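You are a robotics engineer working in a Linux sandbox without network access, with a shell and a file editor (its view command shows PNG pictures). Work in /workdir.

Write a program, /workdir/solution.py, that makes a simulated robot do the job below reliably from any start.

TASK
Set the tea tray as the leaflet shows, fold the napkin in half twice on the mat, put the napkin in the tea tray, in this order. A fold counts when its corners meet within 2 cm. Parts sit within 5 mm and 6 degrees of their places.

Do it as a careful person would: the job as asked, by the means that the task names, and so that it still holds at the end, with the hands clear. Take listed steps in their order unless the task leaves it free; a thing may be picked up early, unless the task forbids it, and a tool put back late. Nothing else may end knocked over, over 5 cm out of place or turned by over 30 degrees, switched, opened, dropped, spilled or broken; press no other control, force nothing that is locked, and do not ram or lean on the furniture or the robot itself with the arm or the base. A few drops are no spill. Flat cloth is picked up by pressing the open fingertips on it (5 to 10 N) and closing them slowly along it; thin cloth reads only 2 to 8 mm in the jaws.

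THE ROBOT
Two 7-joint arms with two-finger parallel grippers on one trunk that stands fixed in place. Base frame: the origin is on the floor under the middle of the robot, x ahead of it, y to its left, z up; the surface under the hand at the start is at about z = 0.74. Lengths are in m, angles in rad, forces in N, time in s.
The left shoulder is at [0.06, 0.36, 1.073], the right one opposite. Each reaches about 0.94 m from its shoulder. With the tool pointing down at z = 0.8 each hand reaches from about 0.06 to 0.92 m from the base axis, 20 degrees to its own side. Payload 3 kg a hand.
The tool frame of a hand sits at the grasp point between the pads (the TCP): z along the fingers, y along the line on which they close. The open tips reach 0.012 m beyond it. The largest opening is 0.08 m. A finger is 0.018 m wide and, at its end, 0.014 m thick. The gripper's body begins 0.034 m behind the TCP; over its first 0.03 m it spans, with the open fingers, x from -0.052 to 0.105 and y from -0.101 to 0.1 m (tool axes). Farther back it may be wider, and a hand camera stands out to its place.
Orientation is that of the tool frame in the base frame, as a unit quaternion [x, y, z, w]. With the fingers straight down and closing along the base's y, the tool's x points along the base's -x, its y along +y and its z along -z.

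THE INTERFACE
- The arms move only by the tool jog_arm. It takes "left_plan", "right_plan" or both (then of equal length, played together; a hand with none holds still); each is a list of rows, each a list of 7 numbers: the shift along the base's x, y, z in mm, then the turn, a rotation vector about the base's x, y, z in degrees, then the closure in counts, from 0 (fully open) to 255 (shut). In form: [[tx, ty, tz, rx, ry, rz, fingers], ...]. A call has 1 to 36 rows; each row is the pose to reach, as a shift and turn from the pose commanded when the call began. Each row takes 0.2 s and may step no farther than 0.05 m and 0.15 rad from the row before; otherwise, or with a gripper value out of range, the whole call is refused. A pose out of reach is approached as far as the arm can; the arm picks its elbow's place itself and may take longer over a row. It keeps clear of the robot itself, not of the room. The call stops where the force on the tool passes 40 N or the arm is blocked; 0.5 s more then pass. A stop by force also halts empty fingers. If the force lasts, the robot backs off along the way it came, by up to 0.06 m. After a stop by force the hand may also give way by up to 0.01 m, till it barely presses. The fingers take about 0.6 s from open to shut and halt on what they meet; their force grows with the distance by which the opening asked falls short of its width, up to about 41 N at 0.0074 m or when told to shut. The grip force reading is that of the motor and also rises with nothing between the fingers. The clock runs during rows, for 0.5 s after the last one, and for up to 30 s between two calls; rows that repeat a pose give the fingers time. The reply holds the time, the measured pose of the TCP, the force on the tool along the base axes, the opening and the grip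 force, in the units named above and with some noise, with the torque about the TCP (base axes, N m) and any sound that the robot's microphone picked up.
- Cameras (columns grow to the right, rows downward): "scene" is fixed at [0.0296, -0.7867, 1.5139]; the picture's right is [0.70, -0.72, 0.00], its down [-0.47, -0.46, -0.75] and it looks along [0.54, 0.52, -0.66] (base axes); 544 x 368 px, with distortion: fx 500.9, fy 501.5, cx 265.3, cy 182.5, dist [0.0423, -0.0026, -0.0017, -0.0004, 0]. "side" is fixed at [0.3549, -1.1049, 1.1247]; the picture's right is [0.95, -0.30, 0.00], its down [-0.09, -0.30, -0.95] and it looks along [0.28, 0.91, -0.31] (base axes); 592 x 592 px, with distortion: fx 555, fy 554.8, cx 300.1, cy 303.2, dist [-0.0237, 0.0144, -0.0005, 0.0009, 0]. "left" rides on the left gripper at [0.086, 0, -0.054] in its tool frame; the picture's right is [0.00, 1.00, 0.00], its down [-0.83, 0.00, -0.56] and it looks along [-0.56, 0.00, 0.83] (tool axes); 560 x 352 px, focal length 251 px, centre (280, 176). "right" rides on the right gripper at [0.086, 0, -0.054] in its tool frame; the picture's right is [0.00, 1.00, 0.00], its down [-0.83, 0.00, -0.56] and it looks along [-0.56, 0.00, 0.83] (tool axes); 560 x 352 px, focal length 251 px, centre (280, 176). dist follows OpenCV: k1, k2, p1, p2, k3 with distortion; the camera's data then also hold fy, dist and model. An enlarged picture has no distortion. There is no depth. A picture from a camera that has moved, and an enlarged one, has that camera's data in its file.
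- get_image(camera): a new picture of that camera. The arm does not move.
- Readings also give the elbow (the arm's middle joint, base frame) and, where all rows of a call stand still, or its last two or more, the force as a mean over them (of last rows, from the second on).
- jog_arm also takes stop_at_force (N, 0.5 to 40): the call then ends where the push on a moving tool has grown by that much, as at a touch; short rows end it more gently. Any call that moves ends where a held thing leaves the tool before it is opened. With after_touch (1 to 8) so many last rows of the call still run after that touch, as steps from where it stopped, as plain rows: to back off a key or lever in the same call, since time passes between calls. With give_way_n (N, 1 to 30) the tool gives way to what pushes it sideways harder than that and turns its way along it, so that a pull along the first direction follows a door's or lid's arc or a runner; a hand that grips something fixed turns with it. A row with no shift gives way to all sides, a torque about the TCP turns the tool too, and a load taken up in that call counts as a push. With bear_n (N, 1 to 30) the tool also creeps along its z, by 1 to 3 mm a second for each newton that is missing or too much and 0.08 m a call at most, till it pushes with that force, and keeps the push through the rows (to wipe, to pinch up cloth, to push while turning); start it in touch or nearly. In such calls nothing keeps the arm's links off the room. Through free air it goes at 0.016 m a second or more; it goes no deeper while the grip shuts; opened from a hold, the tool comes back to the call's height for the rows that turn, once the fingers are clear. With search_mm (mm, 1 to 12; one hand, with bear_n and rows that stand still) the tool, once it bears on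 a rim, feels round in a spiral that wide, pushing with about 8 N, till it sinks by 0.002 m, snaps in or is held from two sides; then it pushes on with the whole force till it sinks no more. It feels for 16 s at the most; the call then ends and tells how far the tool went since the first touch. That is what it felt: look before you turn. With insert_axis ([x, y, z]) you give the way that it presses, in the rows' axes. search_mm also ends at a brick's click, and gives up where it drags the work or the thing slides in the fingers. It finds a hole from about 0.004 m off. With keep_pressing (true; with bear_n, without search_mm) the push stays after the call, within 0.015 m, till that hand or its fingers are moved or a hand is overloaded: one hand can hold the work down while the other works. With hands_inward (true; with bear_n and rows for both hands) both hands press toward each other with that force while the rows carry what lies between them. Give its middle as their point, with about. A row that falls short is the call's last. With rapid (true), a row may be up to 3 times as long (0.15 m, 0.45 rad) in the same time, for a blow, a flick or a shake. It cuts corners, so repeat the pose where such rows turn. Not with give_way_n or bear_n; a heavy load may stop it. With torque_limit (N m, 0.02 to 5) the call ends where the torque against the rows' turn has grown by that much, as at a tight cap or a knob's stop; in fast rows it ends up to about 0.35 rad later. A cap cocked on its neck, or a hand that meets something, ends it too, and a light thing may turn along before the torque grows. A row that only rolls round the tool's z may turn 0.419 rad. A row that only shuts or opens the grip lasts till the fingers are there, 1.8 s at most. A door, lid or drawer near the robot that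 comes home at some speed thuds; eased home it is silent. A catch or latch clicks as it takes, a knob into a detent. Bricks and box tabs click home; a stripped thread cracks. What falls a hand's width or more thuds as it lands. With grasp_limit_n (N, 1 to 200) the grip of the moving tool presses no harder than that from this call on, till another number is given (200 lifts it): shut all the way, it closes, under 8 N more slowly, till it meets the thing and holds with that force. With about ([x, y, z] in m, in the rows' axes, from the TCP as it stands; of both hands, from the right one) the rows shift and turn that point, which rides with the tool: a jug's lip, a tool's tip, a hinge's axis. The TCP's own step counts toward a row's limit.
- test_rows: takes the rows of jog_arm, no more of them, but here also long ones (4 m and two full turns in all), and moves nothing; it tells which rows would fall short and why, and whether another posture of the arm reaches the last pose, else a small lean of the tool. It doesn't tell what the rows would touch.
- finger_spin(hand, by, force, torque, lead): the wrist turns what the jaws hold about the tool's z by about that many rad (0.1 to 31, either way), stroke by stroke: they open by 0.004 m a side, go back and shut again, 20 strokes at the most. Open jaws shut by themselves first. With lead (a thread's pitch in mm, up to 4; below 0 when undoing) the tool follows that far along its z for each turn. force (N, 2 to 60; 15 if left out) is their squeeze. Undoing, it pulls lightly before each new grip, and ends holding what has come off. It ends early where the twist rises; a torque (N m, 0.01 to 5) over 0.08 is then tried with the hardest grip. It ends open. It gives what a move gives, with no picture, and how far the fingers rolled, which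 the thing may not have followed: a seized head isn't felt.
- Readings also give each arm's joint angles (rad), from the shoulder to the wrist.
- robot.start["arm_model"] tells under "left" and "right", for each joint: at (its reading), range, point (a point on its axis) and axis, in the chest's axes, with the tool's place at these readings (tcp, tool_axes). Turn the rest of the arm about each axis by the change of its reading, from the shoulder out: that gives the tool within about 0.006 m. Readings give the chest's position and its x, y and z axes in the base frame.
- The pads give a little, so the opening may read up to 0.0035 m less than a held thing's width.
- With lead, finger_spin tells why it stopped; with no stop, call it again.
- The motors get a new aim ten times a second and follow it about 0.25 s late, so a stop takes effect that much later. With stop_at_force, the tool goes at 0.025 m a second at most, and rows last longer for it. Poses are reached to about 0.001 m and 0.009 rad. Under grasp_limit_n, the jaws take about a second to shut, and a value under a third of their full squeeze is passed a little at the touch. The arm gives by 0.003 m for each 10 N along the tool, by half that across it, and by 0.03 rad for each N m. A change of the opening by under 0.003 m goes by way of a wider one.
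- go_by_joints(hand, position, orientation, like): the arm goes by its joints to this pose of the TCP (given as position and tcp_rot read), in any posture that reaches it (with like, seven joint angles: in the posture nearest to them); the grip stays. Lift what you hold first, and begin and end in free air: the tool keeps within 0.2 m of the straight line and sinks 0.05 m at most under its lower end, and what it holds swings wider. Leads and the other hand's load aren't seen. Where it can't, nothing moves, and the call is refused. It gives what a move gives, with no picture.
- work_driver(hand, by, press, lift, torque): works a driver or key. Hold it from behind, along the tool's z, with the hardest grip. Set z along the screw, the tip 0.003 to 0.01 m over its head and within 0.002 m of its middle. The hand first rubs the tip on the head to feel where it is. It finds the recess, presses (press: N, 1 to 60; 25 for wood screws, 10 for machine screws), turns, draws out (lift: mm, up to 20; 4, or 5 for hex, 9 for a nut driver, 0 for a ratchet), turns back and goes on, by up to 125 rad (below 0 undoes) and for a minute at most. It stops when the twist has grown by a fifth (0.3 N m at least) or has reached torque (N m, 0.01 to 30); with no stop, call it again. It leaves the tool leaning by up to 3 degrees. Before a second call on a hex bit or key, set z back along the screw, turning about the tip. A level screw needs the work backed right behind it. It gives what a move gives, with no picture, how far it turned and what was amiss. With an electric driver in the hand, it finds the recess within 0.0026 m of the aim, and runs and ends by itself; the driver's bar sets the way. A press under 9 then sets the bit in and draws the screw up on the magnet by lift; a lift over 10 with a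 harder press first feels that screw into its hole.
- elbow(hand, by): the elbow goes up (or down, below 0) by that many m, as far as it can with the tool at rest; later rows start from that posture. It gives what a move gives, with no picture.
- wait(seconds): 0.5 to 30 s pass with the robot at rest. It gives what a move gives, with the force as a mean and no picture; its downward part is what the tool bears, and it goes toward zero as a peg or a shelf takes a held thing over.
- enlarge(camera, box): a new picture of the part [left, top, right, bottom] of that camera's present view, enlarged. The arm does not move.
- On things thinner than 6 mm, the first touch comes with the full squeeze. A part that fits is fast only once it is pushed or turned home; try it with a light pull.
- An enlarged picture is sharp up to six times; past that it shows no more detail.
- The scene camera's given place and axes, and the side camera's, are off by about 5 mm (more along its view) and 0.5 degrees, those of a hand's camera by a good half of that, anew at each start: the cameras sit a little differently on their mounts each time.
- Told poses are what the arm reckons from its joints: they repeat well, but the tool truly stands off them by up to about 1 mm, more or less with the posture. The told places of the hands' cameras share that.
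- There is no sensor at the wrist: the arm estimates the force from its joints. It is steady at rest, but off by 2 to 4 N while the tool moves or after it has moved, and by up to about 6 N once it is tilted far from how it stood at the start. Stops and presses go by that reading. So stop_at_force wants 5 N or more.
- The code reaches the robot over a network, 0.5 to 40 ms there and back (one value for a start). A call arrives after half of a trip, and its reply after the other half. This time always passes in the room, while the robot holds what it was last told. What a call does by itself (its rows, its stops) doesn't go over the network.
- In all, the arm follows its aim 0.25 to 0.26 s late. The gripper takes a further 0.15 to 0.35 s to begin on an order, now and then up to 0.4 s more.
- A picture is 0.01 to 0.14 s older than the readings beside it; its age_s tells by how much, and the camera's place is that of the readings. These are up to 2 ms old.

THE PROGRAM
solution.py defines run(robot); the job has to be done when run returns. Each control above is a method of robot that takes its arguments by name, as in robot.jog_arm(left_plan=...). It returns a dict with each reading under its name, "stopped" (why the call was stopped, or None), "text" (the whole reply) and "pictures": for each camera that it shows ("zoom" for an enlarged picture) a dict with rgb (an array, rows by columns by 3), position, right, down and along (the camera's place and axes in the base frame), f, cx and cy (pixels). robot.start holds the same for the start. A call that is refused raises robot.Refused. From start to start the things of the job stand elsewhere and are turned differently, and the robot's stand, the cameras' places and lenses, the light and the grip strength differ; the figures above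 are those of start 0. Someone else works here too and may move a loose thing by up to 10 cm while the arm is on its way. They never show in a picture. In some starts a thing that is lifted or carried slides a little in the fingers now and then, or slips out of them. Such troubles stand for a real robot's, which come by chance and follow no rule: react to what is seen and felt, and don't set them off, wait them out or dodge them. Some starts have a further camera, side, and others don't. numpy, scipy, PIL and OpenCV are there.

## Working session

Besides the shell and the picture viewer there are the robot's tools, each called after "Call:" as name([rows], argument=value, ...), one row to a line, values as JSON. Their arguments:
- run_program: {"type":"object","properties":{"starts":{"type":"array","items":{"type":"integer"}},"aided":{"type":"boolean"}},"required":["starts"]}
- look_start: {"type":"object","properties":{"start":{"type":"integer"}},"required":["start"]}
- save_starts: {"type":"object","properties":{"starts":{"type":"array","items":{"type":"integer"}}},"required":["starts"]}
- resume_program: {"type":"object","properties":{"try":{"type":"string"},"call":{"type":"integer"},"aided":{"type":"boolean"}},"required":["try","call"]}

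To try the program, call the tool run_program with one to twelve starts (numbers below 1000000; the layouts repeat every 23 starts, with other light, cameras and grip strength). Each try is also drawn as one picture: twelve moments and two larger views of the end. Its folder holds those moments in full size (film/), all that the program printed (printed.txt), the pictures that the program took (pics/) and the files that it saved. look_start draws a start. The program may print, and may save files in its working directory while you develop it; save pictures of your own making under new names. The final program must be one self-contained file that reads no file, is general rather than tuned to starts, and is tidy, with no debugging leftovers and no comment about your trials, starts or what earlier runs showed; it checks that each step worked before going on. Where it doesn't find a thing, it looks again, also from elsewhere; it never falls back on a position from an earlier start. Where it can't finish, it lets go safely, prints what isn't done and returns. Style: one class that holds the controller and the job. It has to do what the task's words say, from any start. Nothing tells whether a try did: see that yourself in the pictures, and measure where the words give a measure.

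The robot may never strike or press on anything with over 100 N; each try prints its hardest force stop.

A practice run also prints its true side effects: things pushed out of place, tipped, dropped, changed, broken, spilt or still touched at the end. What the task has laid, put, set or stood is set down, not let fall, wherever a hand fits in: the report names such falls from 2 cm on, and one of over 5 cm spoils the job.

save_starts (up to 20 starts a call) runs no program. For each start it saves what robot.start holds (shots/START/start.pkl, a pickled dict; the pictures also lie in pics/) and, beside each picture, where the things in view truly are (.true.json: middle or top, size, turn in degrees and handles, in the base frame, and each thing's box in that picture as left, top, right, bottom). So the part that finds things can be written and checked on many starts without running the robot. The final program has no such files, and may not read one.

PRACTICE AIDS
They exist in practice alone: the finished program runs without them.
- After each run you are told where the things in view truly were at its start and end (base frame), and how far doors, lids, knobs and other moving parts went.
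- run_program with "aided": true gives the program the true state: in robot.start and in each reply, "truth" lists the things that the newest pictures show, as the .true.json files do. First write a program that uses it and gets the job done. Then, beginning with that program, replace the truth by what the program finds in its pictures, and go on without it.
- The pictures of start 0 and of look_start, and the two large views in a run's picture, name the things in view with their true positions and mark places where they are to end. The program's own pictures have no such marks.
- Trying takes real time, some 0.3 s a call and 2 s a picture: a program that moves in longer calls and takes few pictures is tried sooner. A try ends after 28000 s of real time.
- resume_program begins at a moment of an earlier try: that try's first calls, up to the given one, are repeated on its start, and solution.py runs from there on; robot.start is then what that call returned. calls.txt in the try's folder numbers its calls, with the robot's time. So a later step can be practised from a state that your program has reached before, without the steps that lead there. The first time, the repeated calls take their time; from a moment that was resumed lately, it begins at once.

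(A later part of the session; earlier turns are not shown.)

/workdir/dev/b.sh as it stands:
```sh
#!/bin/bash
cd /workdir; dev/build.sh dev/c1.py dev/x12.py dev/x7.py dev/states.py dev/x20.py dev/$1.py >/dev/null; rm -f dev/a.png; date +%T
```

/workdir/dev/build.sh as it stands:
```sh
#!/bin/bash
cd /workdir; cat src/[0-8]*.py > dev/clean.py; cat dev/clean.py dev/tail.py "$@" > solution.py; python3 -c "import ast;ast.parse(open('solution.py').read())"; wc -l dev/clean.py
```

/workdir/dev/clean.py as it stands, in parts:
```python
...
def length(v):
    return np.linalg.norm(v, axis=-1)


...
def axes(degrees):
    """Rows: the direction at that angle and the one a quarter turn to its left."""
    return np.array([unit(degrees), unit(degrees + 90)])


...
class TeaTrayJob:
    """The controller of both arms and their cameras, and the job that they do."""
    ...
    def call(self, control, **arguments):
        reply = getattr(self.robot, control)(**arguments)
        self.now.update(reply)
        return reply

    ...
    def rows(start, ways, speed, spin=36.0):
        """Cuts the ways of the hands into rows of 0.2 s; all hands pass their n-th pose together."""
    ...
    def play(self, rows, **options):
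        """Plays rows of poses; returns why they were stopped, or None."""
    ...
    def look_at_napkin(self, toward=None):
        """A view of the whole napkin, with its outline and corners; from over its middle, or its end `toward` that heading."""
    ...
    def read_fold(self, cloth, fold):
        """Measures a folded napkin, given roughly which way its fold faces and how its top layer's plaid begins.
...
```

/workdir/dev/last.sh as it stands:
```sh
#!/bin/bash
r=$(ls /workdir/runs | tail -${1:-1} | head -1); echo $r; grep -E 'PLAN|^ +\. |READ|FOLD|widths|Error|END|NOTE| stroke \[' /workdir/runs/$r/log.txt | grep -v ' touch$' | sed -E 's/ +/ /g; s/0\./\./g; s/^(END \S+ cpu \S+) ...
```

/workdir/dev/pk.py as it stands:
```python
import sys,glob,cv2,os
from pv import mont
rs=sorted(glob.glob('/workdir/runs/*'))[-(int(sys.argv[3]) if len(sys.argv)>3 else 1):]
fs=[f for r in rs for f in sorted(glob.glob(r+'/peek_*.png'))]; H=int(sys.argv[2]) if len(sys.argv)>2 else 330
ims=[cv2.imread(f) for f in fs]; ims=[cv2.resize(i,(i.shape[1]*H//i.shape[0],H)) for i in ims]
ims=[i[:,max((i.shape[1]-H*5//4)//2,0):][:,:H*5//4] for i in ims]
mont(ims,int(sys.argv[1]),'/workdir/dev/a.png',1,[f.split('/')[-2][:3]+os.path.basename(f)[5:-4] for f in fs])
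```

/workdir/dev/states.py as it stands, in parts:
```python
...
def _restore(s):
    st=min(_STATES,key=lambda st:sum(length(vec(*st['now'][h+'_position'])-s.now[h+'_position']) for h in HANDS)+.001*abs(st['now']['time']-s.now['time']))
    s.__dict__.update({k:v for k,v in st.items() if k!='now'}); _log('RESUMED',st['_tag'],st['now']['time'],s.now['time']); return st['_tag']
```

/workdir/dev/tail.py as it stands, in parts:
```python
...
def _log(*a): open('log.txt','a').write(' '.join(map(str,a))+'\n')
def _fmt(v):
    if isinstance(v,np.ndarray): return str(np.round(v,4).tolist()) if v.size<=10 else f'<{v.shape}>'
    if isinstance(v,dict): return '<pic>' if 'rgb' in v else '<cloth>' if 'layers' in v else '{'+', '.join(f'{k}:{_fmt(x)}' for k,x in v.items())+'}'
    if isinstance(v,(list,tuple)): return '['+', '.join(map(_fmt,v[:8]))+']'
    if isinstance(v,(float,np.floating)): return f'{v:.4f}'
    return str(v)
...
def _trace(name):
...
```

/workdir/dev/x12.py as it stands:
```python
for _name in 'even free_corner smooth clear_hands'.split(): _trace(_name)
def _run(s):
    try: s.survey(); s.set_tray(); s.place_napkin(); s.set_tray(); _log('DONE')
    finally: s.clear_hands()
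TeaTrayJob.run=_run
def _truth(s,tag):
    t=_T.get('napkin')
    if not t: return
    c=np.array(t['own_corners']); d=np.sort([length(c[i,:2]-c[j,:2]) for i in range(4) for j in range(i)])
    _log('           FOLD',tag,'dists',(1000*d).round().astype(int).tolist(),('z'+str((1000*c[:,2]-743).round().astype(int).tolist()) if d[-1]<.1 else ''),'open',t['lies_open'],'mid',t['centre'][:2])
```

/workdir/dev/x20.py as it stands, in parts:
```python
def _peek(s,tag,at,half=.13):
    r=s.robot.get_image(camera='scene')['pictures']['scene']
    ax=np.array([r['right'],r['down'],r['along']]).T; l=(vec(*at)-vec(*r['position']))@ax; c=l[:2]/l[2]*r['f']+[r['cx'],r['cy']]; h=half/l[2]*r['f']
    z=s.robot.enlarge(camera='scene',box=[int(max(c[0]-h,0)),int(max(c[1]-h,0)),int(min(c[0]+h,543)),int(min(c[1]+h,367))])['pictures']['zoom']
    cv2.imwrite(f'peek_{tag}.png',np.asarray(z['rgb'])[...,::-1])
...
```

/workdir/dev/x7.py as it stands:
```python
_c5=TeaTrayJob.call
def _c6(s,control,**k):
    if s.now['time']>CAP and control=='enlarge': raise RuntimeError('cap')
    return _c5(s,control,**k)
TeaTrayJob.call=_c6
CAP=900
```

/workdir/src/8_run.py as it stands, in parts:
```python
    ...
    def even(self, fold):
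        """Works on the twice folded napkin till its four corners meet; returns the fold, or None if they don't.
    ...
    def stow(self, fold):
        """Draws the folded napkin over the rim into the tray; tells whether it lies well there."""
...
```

View /workdir/dev/a.png

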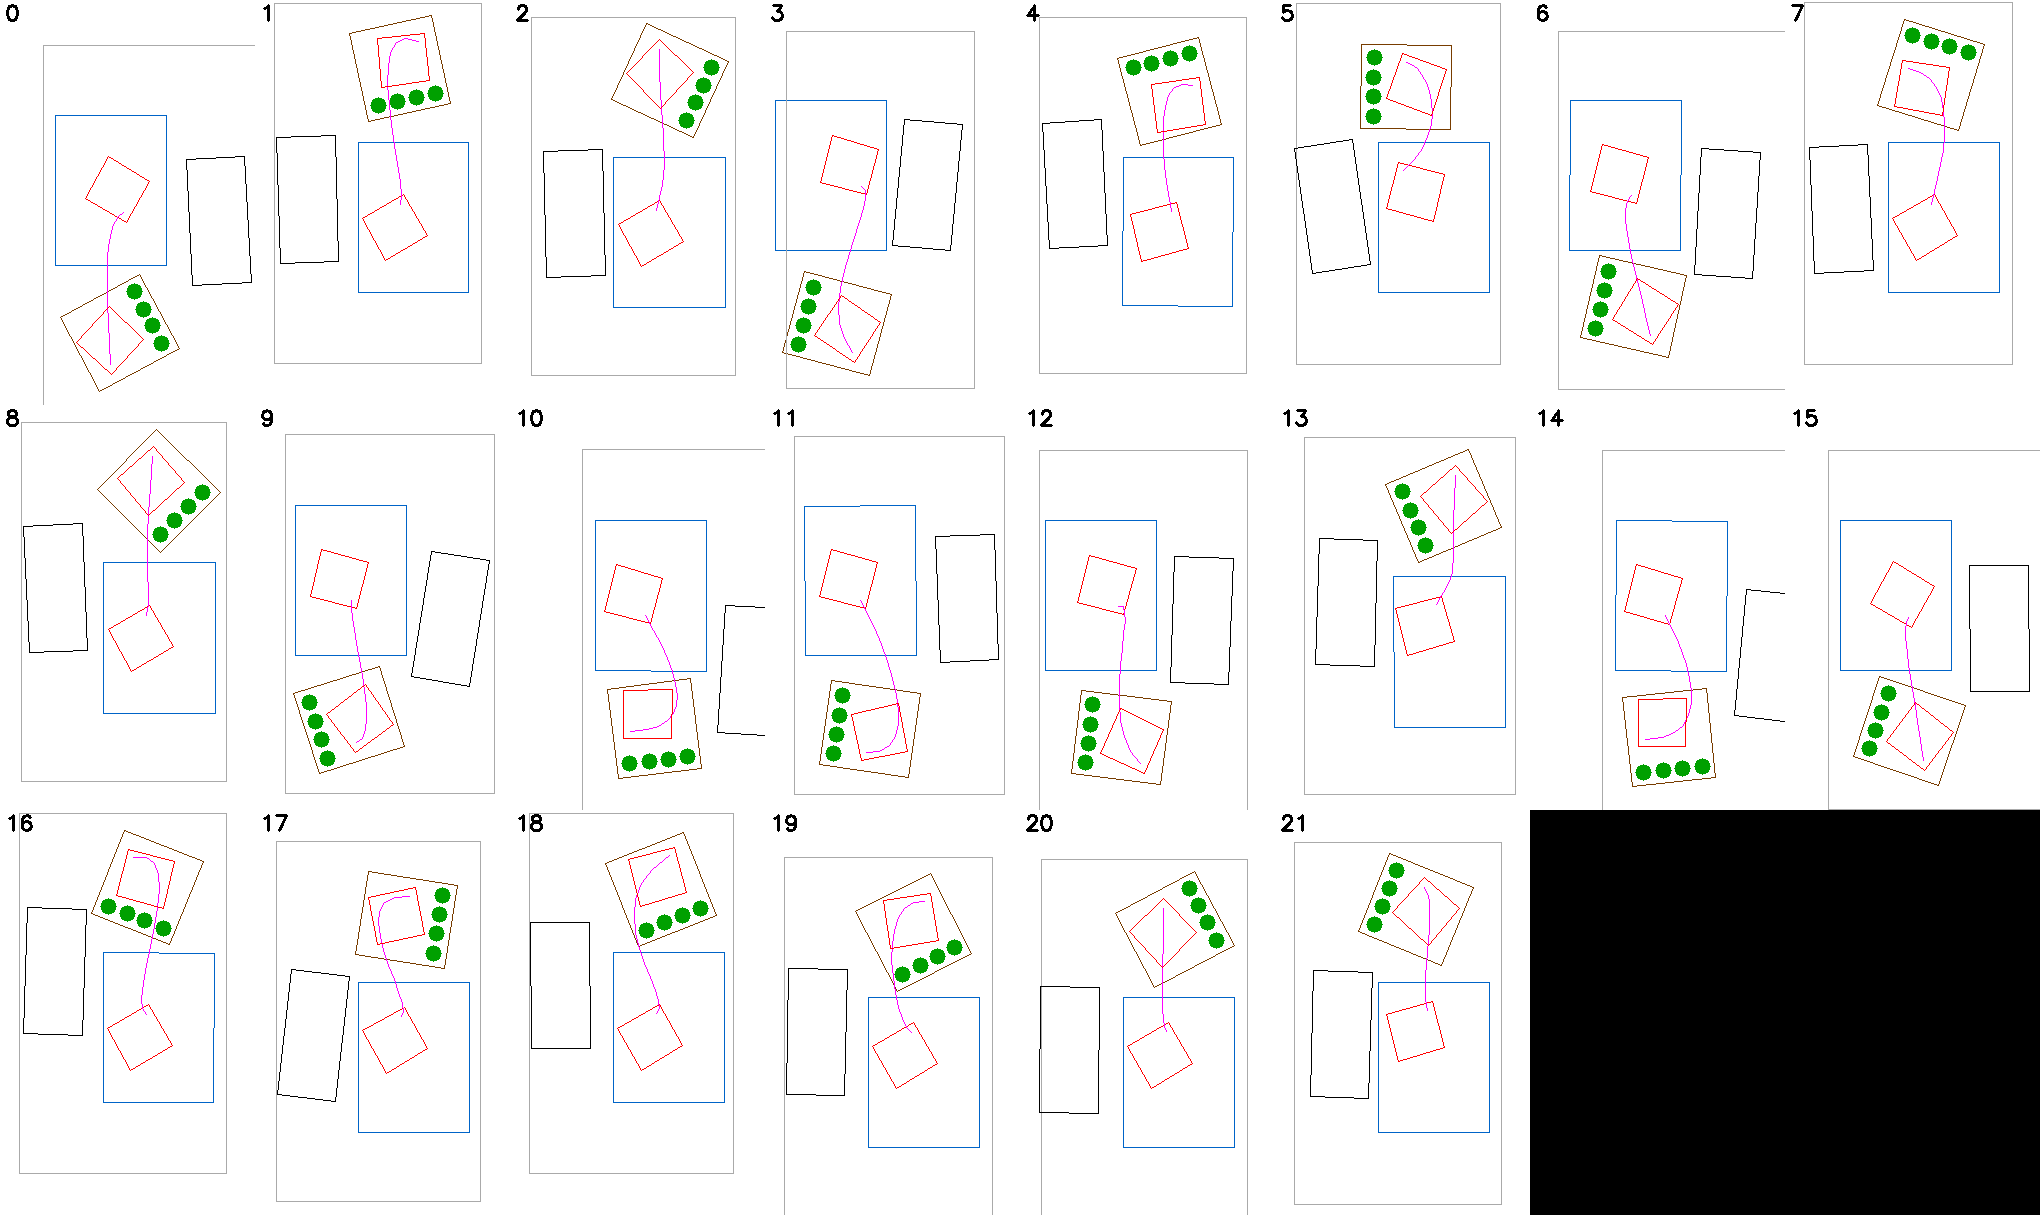

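```bash
cd /workdir/dev; cat >> c1.py <<'E'
for _name in 'regrip drag trim'.split(): _trace(_name)
_pd=TeaTrayJob.plan_drag
def _pd2(s,*a):
    pl=_pd(s,*a)
    if pl: w=pl['ways'][s.tray_hand]; _log(f"           PLAN drag cost {pl['cost']:.2f} from {_fmt(a[0])} site {_fmt(pl['site'])} yaw {w[0,3]:.0f}>{w[-1,3]:.0f} L{length(w[:,4:6]).max():.0f} z{w[:,2].max():.3f}")
    else: _log('           NOPLAN drag',_fmt(a[0]))
    return pl
TeaTrayJob.plan_drag=_pd2
E
cat > x28.py <<'E'
def _tr(s,tag,f,peek=True):
    s.call('get_image',camera='scene'); c=np.array(_T['napkin']['own_corners'])[[2,1,0,3]]; d=c-c[0]; d[:,:2]=d[:,:2]@axes(f).T
    _log('NOTE',tag,'max',round(1000*length(c[:,None]-c).max()),'top',c[0],(1000*d[1:]).round().astype(int).tolist())
    if peek: _peek(s,tag,[*_T['napkin']['centre'][:2],.77],.17)
def _draw(s,rows,back,_f=TeaTrayJob.draw):
    h=list(rows)[0]; n=len(rows[h]); k=[0,int(.55*n),int(.72*n),int(.86*n)]
    for a,b,t in zip(k,k[1:],'abc'): s.play({h:rows[h][a:b]}); _tr(s,t,0)
    return _f(s,{h:rows[h][k[-1]:]},back)
TeaTrayJob.draw=_draw
def _even(s,fold,_f=TeaTrayJob.even):
    s.read_fold(s.look_at_napkin(toward=fold['facing']+225),fold); _tr(s,'f',0); raise RuntimeError('stop')
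def _run(s):
    _restore(s); fold=s.even(s._fold); TeaTrayJob.even=_even; s.stow(fold)
TeaTrayJob.run=_run
CAP=6000
E
./b.sh x28
```

```text
08:10:31
```

Call:
resume_program(try="085_start24", call=283, aided=true)

```text
start 24: the program ran to its end; ended at 582 s after 30 calls; force stops 0; side effects: none; picture: runs/097_start24/film.png
truly, at the start (base frame, m): tea tray middle [0.684, 0.455, 0.751], turned -78.0 degrees; tea caddy middle [0.867, -0.374, 0.776], turned -127.0 degrees; sugar tin middle [0.778, -0.447, 0.767], turned 17.0 degrees; milk powder tin middle [0.691, -0.345, 0.765], turned 46.0 degrees; enamel cup middle [0.565, -0.432, 0.771], turned 130.0 degrees; napkin middle [0.728, -0.033, 0.761], its own corners [[0.774, -0.114, 0.745], [0.736, -0.01, 0.744], [0.603, 0.085, 0.745], [0.727, -0.104, 0.744]], 29% lying open; mat top [0.73, -0.045, 0.743], turned 90.0 degrees; tea tray top [0.676, 0.492, 0.746], turned -78.0 degrees; tea tray leaflet middle [0.378, 0.017, 0.873], turned 91.0 degrees
truly, at the end (base frame, m): tea tray middle [0.684, 0.455, 0.751], turned -78.0 degrees; tea caddy middle [0.804, 0.37, 0.782], turned -127.0 degrees; sugar tin middle [0.738, 0.357, 0.773], turned 47.0 degrees; milk powder tin middle [0.677, 0.344, 0.771], turned 48.0 degrees; enamel cup middle [0.611, 0.33, 0.777], turned 153.0 degrees; napkin middle [0.69, 0.494, 0.749], its own corners [[0.655, 0.388, 0.753], [0.652, 0.388, 0.757], [0.657, 0.393, 0.761], [0.658, 0.393, 0.747]], 26% lying open; mat top [0.73, -0.045, 0.743], turned 90.0 degrees; tea tray top [0.676, 0.492, 0.746], turned -78.0 degrees
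RuntimeError('stop')
```

```bash
cd /workdir/dev; ./last.sh; python3 pk.py 4 340
```

```text
097_start24
 FOLD dists [3, 6, 7, 12, 14, 17] z[3, 5, 9, 1] open .25 mid [.662, .018]
 READ [[-2, 0], [-3, -2], [0, -2]] w [-3, 9] [.93 .98] true [[], [[5, -3], [-2, -3], [-1, -1], [11, 7]]]
 -> even {facing:-193.5464, begins:[.011, .011], long:.1650, tops:[[.7136, -.0892], [.733, -.0222], [.758, .0735]], gaps:[[-.0023, -.0003], [-.0026, -.0023], [-.0003, -.0019]], widths:[-.0029, .0091],
 548.4 #279 stow [{facing:-193.5464, begins:[.011, .011], long:.1650, tops:[[.7136, -.0892], [.733, -.0222], [.758, .0735]], gaps:[[-.0023, -.0003], [-.0026, -.0023], [-.0003, -.0019]], widths:[-.0029
 551.2 #281 drag [{facing:-193.5464, begins:[.011, .011], long:.1650, tops:[[.7136, -.0892], [.733, -.0222], [.758, .0735]], gaps:[[-.0023, -.0003], [-.0026, -.0023], [-.0003, -.0019]], widths:[-.0029
 PLAN drag cost 2.03 from [.5926, -.0265, -148.5464] site [.7077, .5706, -288.0577] yaw -59>-173 L0 z.865
 . l[.599, -.0304, .7571] F[-5.7, -2.6, 11.4] w.0023 g2.1 
NOTE a max 15 top [.593 .15 .753] [[-1, -3, -4], [5, 0, -6], [3, 11, -9]]
NOTE b max 20 top [.59 .223 .749] [[0, 2, -8], [6, 4, -8], [10, 16, -8]]
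NOTE c max 16 top [.604 .37 .811] [[-4, -2, -1], [1, -9, -2], [5, -11, -11]]
 -> drag {facing:-333.0577, begins:[.011, .011], long:.1650, tops:[[.7136, -.0892], [.733, -.0222], [.758, .0735]], gaps:[[-.0023, -.0003], [-.0026, -.0023], [-.0003, -.0019]], widths:[-.0029, .0091],
 FOLD dists [1, 3, 5, 6, 7, 8] z[10, 14, 18, 4] open .26 mid [.69, .494]
 READ [[-2, -2], [-6, -3], [-6, -1]] w [9, 4] [.95 .98] true [[], [[-1, -1], [-4, 0], [3, 2], [4, 2]]]
NOTE f max 14 top [.657 .393 .761] [[-5, -5, -4], [-2, -5, -8], [1, 0, -14]]
 s.read_fold(s.look_at_napkin(toward=fold['facing']+225),fold); _tr(s,'f',0); raise RuntimeError('stop')
 RuntimeError('stop')
END 581.7 cpu 2.2
```

View /workdir/dev/a.png

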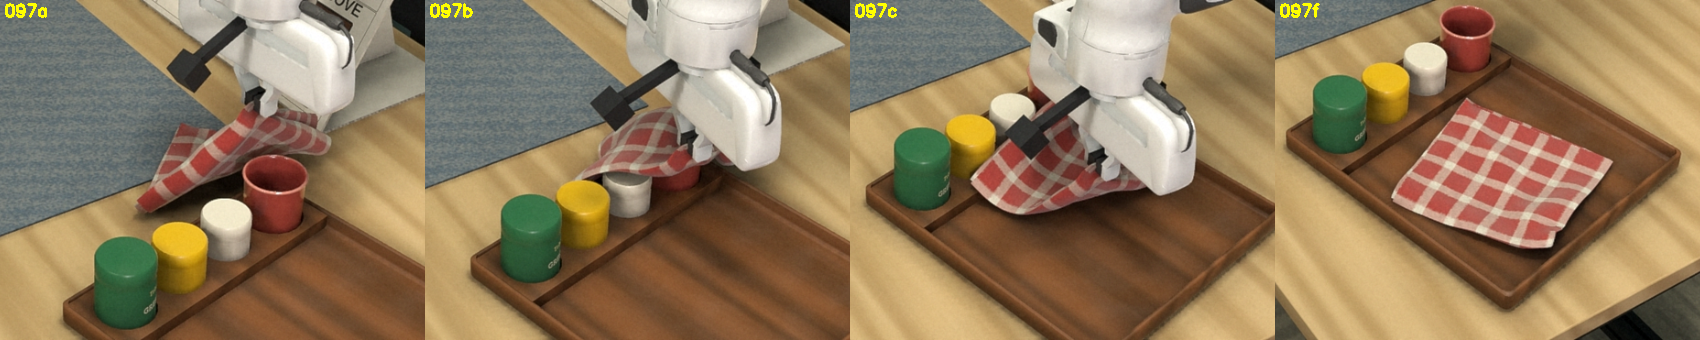

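```bash
cd /workdir; cat dev/build.sh; cat dev/x7.py; cat dev/x12.py; cat dev/c1.py; wc -l src/*
```

```text
#!/bin/bash
cd /workdir; cat src/[0-8]*.py > dev/clean.py; cat dev/clean.py dev/tail.py "$@" > solution.py; python3 -c "import ast;ast.parse(open('solution.py').read())"; wc -l dev/clean.py
_c5=TeaTrayJob.call
def _c6(s,control,**k):
    if s.now['time']>CAP and control=='enlarge': raise RuntimeError('cap')
    return _c5(s,control,**k)
TeaTrayJob.call=_c6
CAP=900
for _name in 'even free_corner smooth clear_hands'.split(): _trace(_name)
def _run(s):
    try: s.survey(); s.set_tray(); s.place_napkin(); s.set_tray(); _log('DONE')
    finally: s.clear_hands()
TeaTrayJob.run=_run
def _truth(s,tag):
    t=_T.get('napkin')
    if not t: return
    c=np.array(t['own_corners']); d=np.sort([length(c[i,:2]-c[j,:2]) for i in range(4) for j in range(i)])
    _log('           FOLD',tag,'dists',(1000*d).round().astype(int).tolist(),('z'+str((1000*c[:,2]-743).round().astype(int).tolist()) if d[-1]<.1 else ''),'open',t['lies_open'],'mid',t['centre'][:2])
CLOTH_LOG=False
for _name in 'halve quarter stow lay pinch let_go offset stroke recentre part_layers'.split(): _trace(_name)
def _truth(s,tag):
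    t=_T.get('napkin')
    if not t: return
    c=np.array(t['own_corners'])[:,:2]; d=np.sort([length(c[i]-c[j]) for i in range(4) for j in range(i)])
    _log('           FOLD',tag,'dists',(1000*d).round().astype(int).tolist(),'open',t['lies_open'],'mid',t['centre'][:2])
_look=TeaTrayJob.look_at_napkin
def _look2(s,*a,**k):
    _stack.append('look'); c=_look(s,*a,**k); _stack.pop(); q=s.quad(c); P=np.array([k['at'] for k in q])
    _log(f"{s.now['time']:6.1f} #{s._calls}   LOOK p{_n[0]} area {c['area']/NAPKIN**2:.2f}",*[f"{k['score']:.2f}" for k in q],(1000*length(P-np.roll(P,1,0))).astype(int),(1000*length(P[:2]-P[2:])).astype(int)); _truth(s,''); return c
TeaTrayJob.look_at_napkin=_look2
_rf=TeaTrayJob.read_fold
def _rf2(s,c,f):
    r=_rf(s,c,f); pickle.dump({k:f[k] for k in('facing','begins','long')},open(f'fold{_n[0]:03d}.pkl','wb')); t=_T.get('napkin')
    if r is None: _log('           READ none'); return r
    tr=''
    if t:
        C=np.array(t['own_corners'])[:,:2]; fr=axes(r['facing'])
        tr=[(1000*(C[length(C-top)<.06]-top)@fr.T).round().astype(int).tolist() for top in r['tops'][::2]]
    _log('           READ',(1000*r['gaps']).round().astype(int).tolist(),'w',(1000*r['widths']).round().astype(int).tolist(),r['scores'].round(2),'true',tr); return r
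TeaTrayJob.read_fold=_rf2
_plan=TeaTrayJob.plan_lay
def _plan2(s,name,ch):
    pl=_plan(s,name,ch)
    if pl: _log(f"           PLAN {name} cost {pl['cost']:.2f} site {_fmt(pl['site'])}",*[f"{h[0]} {w[0][:2].round(3)} {w[0][3]:.0f}>{w[-1][3]:.0f} t{w[0][4:6]@unit(w[0][3]):.0f} L{length(w[:,4:6]).max():.0f}" for h,w in pl['ways'].items()])
    elif ch: _log('           NOPLAN',name,len(ch))
    return pl
TeaTrayJob.plan_lay=_plan2
_call3=TeaTrayJob.call
def _call4(s,control,**k):
    if control in('go_by_joints','elbow'): b=s.now[k['hand']+'_joint angles']
    r=_call3(s,control,**k)
    if control in('go_by_joints','elbow'): _log('           JOINTS',control,k['hand'],np.round(b,1).tolist(),np.round(s.now[k['hand']+'_joint angles'],1).tolist(),r['stopped'])
    if 'leant' in r['text'] and r['stopped']: _log('           ELBOWS',s.now['left_elbow'],s.now['right_elbow'],s.wall)
    return r
TeaTrayJob.call=_call4
for _name in 'regrip drag trim'.split(): _trace(_name)
_pd=TeaTrayJob.plan_drag
def _pd2(s,*a):
    pl=_pd(s,*a)
    if pl: w=pl['ways'][s.tray_hand]; _log(f"           PLAN drag cost {pl['cost']:.2f} from {_fmt(a[0])} site {_fmt(pl['site'])} yaw {w[0,3]:.0f}>{w[-1,3]:.0f} L{length(w[:,4:6]).max():.0f} z{w[:,2].max():.3f}")
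    else: _log('           NOPLAN drag',_fmt(a[0]))
    return pl
TeaTrayJob.plan_drag=_pd2
   158 src/1_head.py
   246 src/2_motion.py
   127 src/3_see.py
   284 src/4_survey.py
   238 src/5_tins.py
   188 src/6_cloth_see.py
   198 src/7_cloth.py
   185 src/7_fold.py
   273 src/8_run.py
  1897 total
```

```bash
cd /workdir; cat src/8_run.py
```

```text
    # ---------------------------------------------------------------- spreading the napkin out

    def halve(self):
        """Works the napkin open till it lies flat, and makes the first fold; returns that fold or None."""
        strokes, flicks, stretched, last, tried = 0, 0, [], None, 0
        for _ in range(45):
            cloth = self.look_at_napkin()
            share, tucked = cloth["area"] / NAPKIN ** 2, self.tucked(cloth, 0.84 - 0.004 * tried)
            edges = self.middles(cloth) if not tucked and share > max(0.97 - 0.015 * tried, 0.9) else []
            if edges:
                plan, fold = self.fold_first(cloth, edges)
                if fold:
                    return fold
                if plan or self.recentre(cloth):
                    continue
            if tucked and share > 0.96 - 0.02 * min(strokes, 3) and flicks < 4:
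                flicks += 1
                if self.free_corner(cloth, tucked):
                    continue
            if share > 0.7 and strokes < (6 if share > 0.93 else 4 if last == "square" or share > 0.88 else 2):
                strokes, tried = strokes + 1, tried + 1
                if self.smooth(cloth, stretched) or self.recentre(cloth):
                    continue
            if last == "sheet" and self.part_layers(cloth):
                last = None
                continue
            strokes, flicks, stretched = 0, 0, []
            last = next((name for name, choices in self.ways_to_open(cloth) if self.lay(name, cloth, choices)), None)
        return None

    def tucked(self, cloth, clear):
        """The worst tip that doesn't look like a corner of the plaid or, ending a short side, not clearly so; or None."""
        quad = self.quad(cloth)
        tips = np.array([corner["tip"] for corner in quad])
        sides = np.minimum(*(length(tips - np.roll(tips, step, 0)) for step in (1, -1)))
        return min((corner for corner, side in zip(quad, sides) if corner["score"] < (clear if side < NAPKIN - 0.007 else 0.66)),
                   key=lambda corner: corner["score"], default=None)

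    def smooth(self, cloth, stretched):
        """Pulls the worse diagonal long from both ends; one that is in `stretched` already is dragged by its better end."""
        quad = self.quad(cloth)
        good, bad = min((sorted(quad[first::2], key=lambda tip: -tip["score"]) for first in (0, 1)),
                        key=lambda ends: length(ends[0]["at"] - ends[1]["at"]) + 0.02 * ends[1]["score"])
        way, short = normed(good["at"] - bad["at"]), max(0.467 - length(good["at"] - bad["at"]), 0)
        a, b = (tip["at"] + 0.022 * tip["inward"] for tip in (good, bad))
        if all(abs(way @ done) < 0.7 for done in stretched):
            stretched.append(way)
            pull = (short / 2 + 0.008) * way
            options = [[(a, a + (1 + share) * pull), (b, b - (1 - share) * pull)] for share in (0, -1, 1)]
        else:
            stretched.clear()
            pull = min(0.1, 2 * short + 0.025) * way
            options = [[(a, a + pull)], [(a, a + 0.6 * pull)], [(b, b - pull)]]
        return any(map(self.stroke, options))

    def free_corner(self, cloth, tip):
        """Lifts the cloth behind a tip, so that a corner that is tucked under it drops out, and strokes it outward."""
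        inward = normed(cloth["inside"].mean(0) - tip["at"])
        if not self.lay("corner", cloth, [(0, vec(*(tip["at"] + 0.058 * inward), heading(inward))[None])]):
            return False
        at = min((other["at"] for other in self.quad(self.look_at_napkin())), key=lambda at: length(at - tip["at"]))
        self.stroke([(at + 0.012 * inward, at - 0.025 * inward)])
        return True

    def recentre(self, cloth):
        """Drags a napkin that lies open to the place where the hands work on it best."""
        site = self.sites("sheet")[0][0]
        starts = np.array([tip["at"] + 0.03 * tip["inward"] for tip in self.quad(cloth)])
        arms = starts - starts.mean(0)
        ends = self.footprint("sheet", site).mean(0) + arms @ axes(wrap(site[2] + 45 - heading(arms[0] - arms[2]), 0, 90))
        lines = sorted(zip(starts, ends), key=lambda line: (line[0] - line[1]) @ (line[0] - starts.mean(0)))
        return length(ends - starts).max() > 0.025 and (self.stroke(lines[:2]) or self.stroke(lines[:1]))

    def triangle(self, cloth):
        """The two ends of the outline's longest span and the point farthest from it, each with the way into the cloth."""
        inside = cloth["inside"]
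        hull = cv2.convexHull(inside.astype(np.float32))[:, 0].astype(float)
        spans = length(hull[:, None] - hull)
        ends = hull[list(np.unravel_index(spans.argmax(), spans.shape))]
        heights = abs((hull - ends[0]) @ unit(heading(ends[1] - ends[0]) + 90))
        tips = [dict(at=tip, inward=normed(inside[length(inside - tip) < 0.05].mean(0) - tip)) for tip in (*ends, hull[heights.argmax()])]
        return tips, spans.max() > 0.39, heights.max() > 0.17

    def part_layers(self, cloth):
        """Where the napkin is doubled along a diagonal, draws the upper tip off the lower one."""
        (_, _, apex), long, high = self.triangle(cloth)
        start = apex["at"] + 0.055 * apex["inward"]
        return long and high and cloth["area"] < 0.6 * NAPKIN ** 2 and self.stroke([(start, start - 0.08 * apex["inward"])])

    def ways_to_open(self, cloth):
        """The lays that may open the napkin further, the most promising first, each with its choices of grips."""
        def grip(tip):
            inward = normed(tip["edges"].sum(0)) if "edges" in tip else tip["inward"]
            return vec(*(tip["at"] + 0.036 * inward), heading(inward))

        corners = [dict(corner, cost=4 * (0.9 - corner["score"])) for corner in cloth["corners"] if corner["score"] > 0.68]
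        pairs = []
        for mixed, plain in itertools.permutations(corners, 2):
            differ = mixed["begins"] != plain["begins"]
            if np.ptp(mixed["begins"]) > 0 and differ.sum() == 1 and length(mixed["at"] - plain["at"]) < NAPKIN + 0.02:
                pairs.append((mixed["cost"] + plain["cost"], (mixed, plain) if differ[1] else (plain, mixed)))
        tips, long, high = self.triangle(cloth)
        if long:
            ends = np.array([tip["at"] for tip in tips[:2]])
            sides = [corner for corner in corners if 0.12 < min(length(corner["at"] - ends)) and max(length(corner["at"] - ends)) < NAPKIN + 0.02]
            for side, end in itertools.product(sides or [dict(tips[2], cost=0.6)] * int(high), tips[:2]):
                bulk_on_right = (end["at"] - side["at"]) @ unit(grip(side)[2] + 90) > 0
                pairs.append((side["cost"] + 0.4, (side, end) if bulk_on_right else (end, side)))
        if cloth["area"] > 0.55 * NAPKIN ** 2:
            quad, pairs, choices = self.quad(cloth), [], []
            for index in range(4):
                before, a, b, after = (quad[index - back] for back in (3, 2, 1, 0))
                cost = 4 * (0.9 - max(a["score"], b["score"])) + 1.5 * (0.9 - min(a["score"], b["score"])) + 12 * abs(0.32 - length(a["at"] - b["at"]))
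                along = normed(b["at"] - a["at"])
                sides = normed(after["at"] - b["at"]), normed(before["at"] - a["at"])
                pairs.append((cost, (b, a)))
                choices.append((cost, np.array([[*(tip["at"] + 0.024 * (side - sign * along)), heading(side) + 90 * sign]
                                                for tip, side, sign in zip((b, a), sides, (1, -1))])))
            if cloth["area"] > 0.66 * NAPKIN ** 2:
                yield "square", choices
        yield "sheet", [(cost, np.array([grip(tip) for tip in pair])) for cost, pair in sorted(pairs, key=lambda pair: pair[0])[:4]]
        if long:
            yield "triangle", [(0, np.array([grip(tip) for tip in pair])) for pair in (tips[:2], tips[1::-1])]
        yield "rope", [(tip.get("cost", 1.5), grip(tip)[None]) for tip in corners + tips]
        inner = cloth["inside"][np.argsort(length(cloth["inside"] - vec(0.55, self.mat[1])))[len(cloth["inside"]) // 20]]
        yield "rope", [(0, vec(*inner, yaw)[None]) for yaw in (0, 60, 120)]

    # ---------------------------------------------------------------- folding the napkin

    def fold_first(self, cloth, edges):
        """Lifts the flat napkin by the middles of two opposite edges and lays it down doubled; returns plan and fold.

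        The grips are a little off the middle, so that the lower layer shows and the next pinch can take both.
        """
        options = [option for a, b, begins in edges for option in ((a, b, self.next_corner(begins, 2)), (b, a, begins))]
        choices = [(cost, np.array([placed(left, (0.0045, inset, 90)), placed(right, (-0.0045, inset, 90))]))
                   for cost, inset in ((0, 0.022), (1.5, 0.044)) for left, right, _ in options]
        plan = self.lay("first", cloth, choices)
        if not plan or not plan["done"]:
            return plan, None
        begins = next(option[2] for option, (_, grips) in zip(2 * options, choices) if grips is plan["grips"])
        return plan, dict(facing=plan["site"][2], begins=begins, long=NAPKIN)

    def trim(self, fold):
        """Pulls the top layer of the doubled napkin till its corners fit and the lower edge shows; tells if it made a stroke."""
        frame, shown, aside = axes(fold["facing"]), -fold["gaps"][:, 0], fold["gaps"][1, 1]
        worse = 0 if shown[0] > shown[2] else 2
        if abs(aside) > 0.007:
            index = 0 if aside > 0 else 2
            inside, pull = 0.024, (min(0.004 - shown[index], 0), aside)
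        elif shown[worse] > 0.011:
            index, inside, pull = worse, 0.024, (0.004 - shown[worse], 0)
        elif fold["widths"].max() > 0.01:
            index, inside, pull = 2 * fold["widths"].argmax(), 0.1, (fold["widths"].max() + 0.003, 0)
        elif shown[1] > 0.013:
            index, inside, pull = 1, 0.024, (0.009 - shown[1], 0)
        elif shown[1] < 0.007:
            index, inside, pull = 1, 0.1, (0.014 - shown[1], 0)
        else:
            return False
        start = fold["tops"][index] + vec(inside, 0.024 * (index - 1)) @ frame
        return self.stroke([(start, start + vec(*pull) @ frame)])

    def quarter(self, fold):
        """Lifts the doubled napkin by the middles of its fold and of its open edge and lays it down; returns the fold or None."""
        for attempt in range(10):
            fold = self.read_fold(self.look_at_napkin(), fold)
            if not fold or abs(fold["widths"]).max() > 0.045:
                return None
            if attempt < 6 and self.trim(fold):
                continue
            if abs(fold["widths"] + 0.003).max() > 0.018:
                return None
            cloth, facing = fold["cloth"], fold["facing"]
            begins, frame = self.next_corner(fold["begins"], -1), axes(facing)
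            _, far = self.fit_plaid(cloth, vec(*(fold["tops"][1] + NAPKIN / 2 * frame[0]), facing - 90), begins,
                                    (-0.033, 0.033), (-0.06, -0.024), 0.009)
            near = fold["tops"][1] + vec(0.02, fold["gaps"][1, 1] / 2) @ frame
            grips = np.array([[*(self.border(cloth, far[:2] - 0.04 * frame[0], facing) - 0.013 * frame[0]), facing + 180],
                              [*(self.border(cloth, near, facing + 180) + 0.009 * frame[0]), facing]])
            plan = self.lay("second", cloth, [(0, grips + vec(*(0.005 * frame[1]), 0))])
            if not plan:
                return None
            if plan["done"]:
                return dict(facing=plan["site"][2], begins=begins, long=NAPKIN / 2)
        return None

    def even(self, fold):
        """Works on the twice folded napkin till its four corners meet; returns the fold, or None if they don't.

        A drag by the closed corner lines the layers up behind it, and a stroke moves the top one.
        """
        for attempt in range(5):
            fold = self.read_fold(self.look_at_napkin(toward=fold["facing"] + 225), fold)
            if not fold:
                return None
            frame, ((_, left), _, (shown, right)), longer = axes(fold["facing"]), fold["gaps"], fold["widths"][1]
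            apart = np.hypot(max(longer, 0) - min(shown, 0), max(left, 0) - min(right, 0))
            if apart < (0.014 if attempt < 3 else 0.018) and fold["scores"][1] > 0.7:
                return fold
            if attempt == 4 or apart > 0.07:
                break
            if attempt % 3 == 0 and self.ground(self.napkin.mean(0)) == MAT_Z:
                turns = fold["facing"] + np.arange(-75, 166, 30)
                fold = self.drag(fold, at_height(self.napkin.mean(0) + 0.19 * unit(turns), turns), self.mat, self.mat_half)
                continue
            pull = vec(longer if longer > -shown else min(shown + 0.003, 0), left + right + 0.003)
            start = fold["tops"][2] + vec(0.09 if pull[0] > 0 else 0.024, 0.024 if pull[1] < 0 else 0.07) @ frame
            self.stroke([(start, start + pull @ frame)])
        return None

    def drag(self, fold, ends, area, half):
        """Draws the folded napkin by its closed corner to one of the ends, within that area; returns the fold as it then faces."""
        hand, inside, way = self.tray_hand, fold["cloth"]["inside"], fold["facing"] + 45
        depths = (inside @ unit(way)).max() - inside @ unit(way)
        grip = vec(*(inside[depths < 0.012].mean(0) - (DRAG_DEPTH - 0.008) * unit(way)), way)
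        plan = self.carry_out("drag", fold["cloth"], self.plan_drag(grip, ends, area, half))
        if not plan:
            return fold
        place = plan["site"] if plan["done"] else vec(*self.aim[hand][:2], way + self.aim[hand][3] - plan["ways"][hand][0][3])
        self.napkin = placed(place, DRAG_OUTLINE)[:, :2]
        return dict(fold, facing=place[2] - 45)

    def stow(self, fold):
        """Draws the folded napkin over the rim into the tray; tells whether it lies well there."""
        turns = np.outer((-1, 1), (35, 50, 65, 90, 115, 130, 145)).ravel()
        for _ in range(5):
            self.look_at_tray()
            middle = placed(self.tray, (*COMPARTMENT, 0))
            fold = self.even(self.drag(fold, placed(middle, at_height(0.088 * unit(turns), turns)), middle, COMPARTMENT_HALF))
            if not fold:
                break
            if (abs((self.napkin - middle[:2]) @ axes(middle[2]).T) < COMPARTMENT_HALF + 0.012).all():
                return True
        return False

    def place_napkin(self):
        """Folds the napkin twice and lays it in the tray; a fold that doesn't hold is opened and made anew."""
        for _ in range(6):
            fold = self.halve()
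            fold = fold and self.quarter(fold)
            fold = fold and self.even(fold)
            if fold and self.stow(fold):
                return
        raise RuntimeError("its corners do not meet")

    # ---------------------------------------------------------------- the job

    def clear_hands(self):
        """Sets down whatever the hands still hold, opens them and takes them out of the way."""
        for hand in HANDS:
            if self.width(hand) > 0.001 and self.aim[hand][6] == 0:
                self.touch(hand, PINCH_Z)
                self.set_fingers({hand: 1000 * self.width(hand) + 14})
                self.load[hand] = None
        self.rise([hand for hand in HANDS if self.aim[hand][2] < 0.9] or HANDS[:1], 0.08)
        if self.wall is not None:
            self.travel({hand: self.rest(hand) for hand in HANDS})

    def run(self):
        steps = [("find the things", self.survey), ("set the tray", self.set_tray),
                 ("fold the napkin twice and lay it in the tray", self.place_napkin), ("check the tray", self.set_tray)]
        try:
            while steps:
                steps[0][1]()
                del steps[0]
        except Exception as trouble:
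            print(f"Not done: {', '.join(name for name, _ in steps)} ({trouble}).")
        self.clear_hands()


def run(robot):
    TeaTrayJob(robot).run()
```

```bash
cd /workdir; cat dev/tail.py; cat dev/lg.sh; nproc
```

```text
# ======== development tail
import pickle, traceback, time as _time
np.set_printoptions(precision=4,suppress=True,linewidth=200)
def _log(*a): open('log.txt','a').write(' '.join(map(str,a))+'\n')
def _fmt(v):
    if isinstance(v,np.ndarray): return str(np.round(v,4).tolist()) if v.size<=10 else f'<{v.shape}>'
    if isinstance(v,dict): return '<pic>' if 'rgb' in v else '<cloth>' if 'layers' in v else '{'+', '.join(f'{k}:{_fmt(x)}' for k,x in v.items())+'}'
    if isinstance(v,(list,tuple)): return '['+', '.join(map(_fmt,v[:8]))+']'
    if isinstance(v,(float,np.floating)): return f'{v:.4f}'
    return str(v)
_depth=[0]; _T={}; _n=[0]; _stack=[]
def _trace(name):
    f=getattr(TeaTrayJob,name)
    def g(s,*a,**k):
        _log(f"{s.now['time']:6.1f} #{getattr(s,'_calls',0)} "+'  '*_depth[0]+name,_fmt(a),_fmt(k) if k else ''); _depth[0]+=1; _stack.append(name)
        try: r=f(s,*a,**k)
        finally: _depth[0]-=1; _stack.pop()
        if r is not None: _log('        '+'  '*_depth[0]+'-> '+name,_fmt(r))
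        return r
    setattr(TeaTrayJob,name,g)
_call=TeaTrayJob.call
def _call2(s,control,**k):
    r=_call(s,control,**k); s._calls=getattr(s,'_calls',0)+1
    for t in r.get('truth') or []: _T[t['name']+('T' if 'top' in t else '')]=t
    hs=[h for h in HANDS if h+'_plan' in k]
    if control=='jog_arm':
        extra=[l for l in r['text'].split('\n') if not l.startswith(('time','left_','right_','chest','stops so far')) and 'joints allow' not in l and 'hardest press' not in l and 'head pan' not in l and l.strip()]
        if extra or 'bear_n' in k or 'grasp_limit_n' in k:
            _log('          '+'  '*_depth[0]+'.',' '.join(f"{h[0]}{s.now[h+'_position']} F{s.now[h+'_force']} w{s.width(h)} g{s.now[h+'_finger_force']}" for h in hs),' / '.join('touch' if 'as much as' in e else e[:200] for e in extra))
    return r
TeaTrayJob.call=_call2
_pic=TeaTrayJob.picture
def _pic2(s,hand,around=None):
    p=_pic(s,hand,around); _n[0]+=1
    name=f"p{_n[0]:03d}_{'_'.join(_stack[-2:])}"
    st={k:v for k,v in s.__dict__.items() if k not in('robot','now','best_sites')}; st['now']={k:v for k,v in s.now.items() if k not in('pictures','truth','arm_model')}
    pickle.dump((dict(p,rgb=p['rgb'].astype(np.uint8),colour=p['colour'].astype(np.float16)),st,dict(_T)),open(name+'.pkl','wb'))
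    t=_T.get('napkin'); _log('          '+'  '*_depth[0]+'pic',name,hand,(f"open {t['lies_open']} {t['own_corners']}" if t and CLOTH_LOG else ''))
    return p
TeaTrayJob.picture=_pic2
CLOTH_LOG=False
for _name in 'survey set_tray seat search look_at_tray tray_is_set pick put insert release'.split(): _trace(_name)
def run(robot):
    job=TeaTrayJob(robot)
    try: job.run()
    except Exception as e: _log(''.join(l for l in traceback.format_tb(e.__traceback__) if ', in g\n' not in l)[-900:],repr(e)); print(repr(e))
    _log('END',job.now['time'],'cpu',round(_time.process_time(),1),_fmt(job.parts),_fmt(job.tray))
#!/bin/bash
# lg.sh RUN starts : compact cloth log
r=$1; shift
for s in "$@"; do echo "== $s"; awk '/ halve |RESUMED/{p=1} p' /workdir/runs/${r}_start$s/log.txt | grep -E 'LOOK|READ|PLAN|FOLD|stopped in|leant|-> pinch F|offset None|Error|NOTE|DONE| (stroke|recentre|halve|stow) \[|-> stroke F' | grep -v 'left the tool' | sed -E 's/; the commanded.*//; s/  +/ /g; s/[lr]\[[^]]*\] F\[[^]]*\] //g; s/ mid.*//; s/ open [0-9.]+//; s/ g[0-9.]+//g; s/#[0-9]+ //; s/LOOK (p[0-9]+) area ([0-9.]+) ([^[]*).*/\1 \2 (\3)/; s/FOLD dists \[([0-9]+), ([0-9]+), [0-9]+, [0-9]+, [0-9]+, ([0-9]+)\]/d\1,\2,\3/; s/, /,/g; s/PLAN (\w+) cost ([-0-9.]+).*/\1:\2/; s/^ *[0-9.]+ +(stroke|recentre|halve|stow) .*/ \1/; s/ ?w0\.[0-9]+//g; s/ \)/)/; s/([ (])0\./\1./g; s/true \[\[\],/T[/; s/stopped in row [0-9]+ //' | awk '/^ *[0-9.]+ p[0-9]/{printf "\n%s",$0;next} {printf "%s",$0}' | sed -E 's/ \([.0-9 ]+\)( d[0-9,]+( z\S+)? READ)/\1/; s/^ *([0-9]+)\.[0-9] /\1 /' | cut -c1-240; echo; done
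2
```

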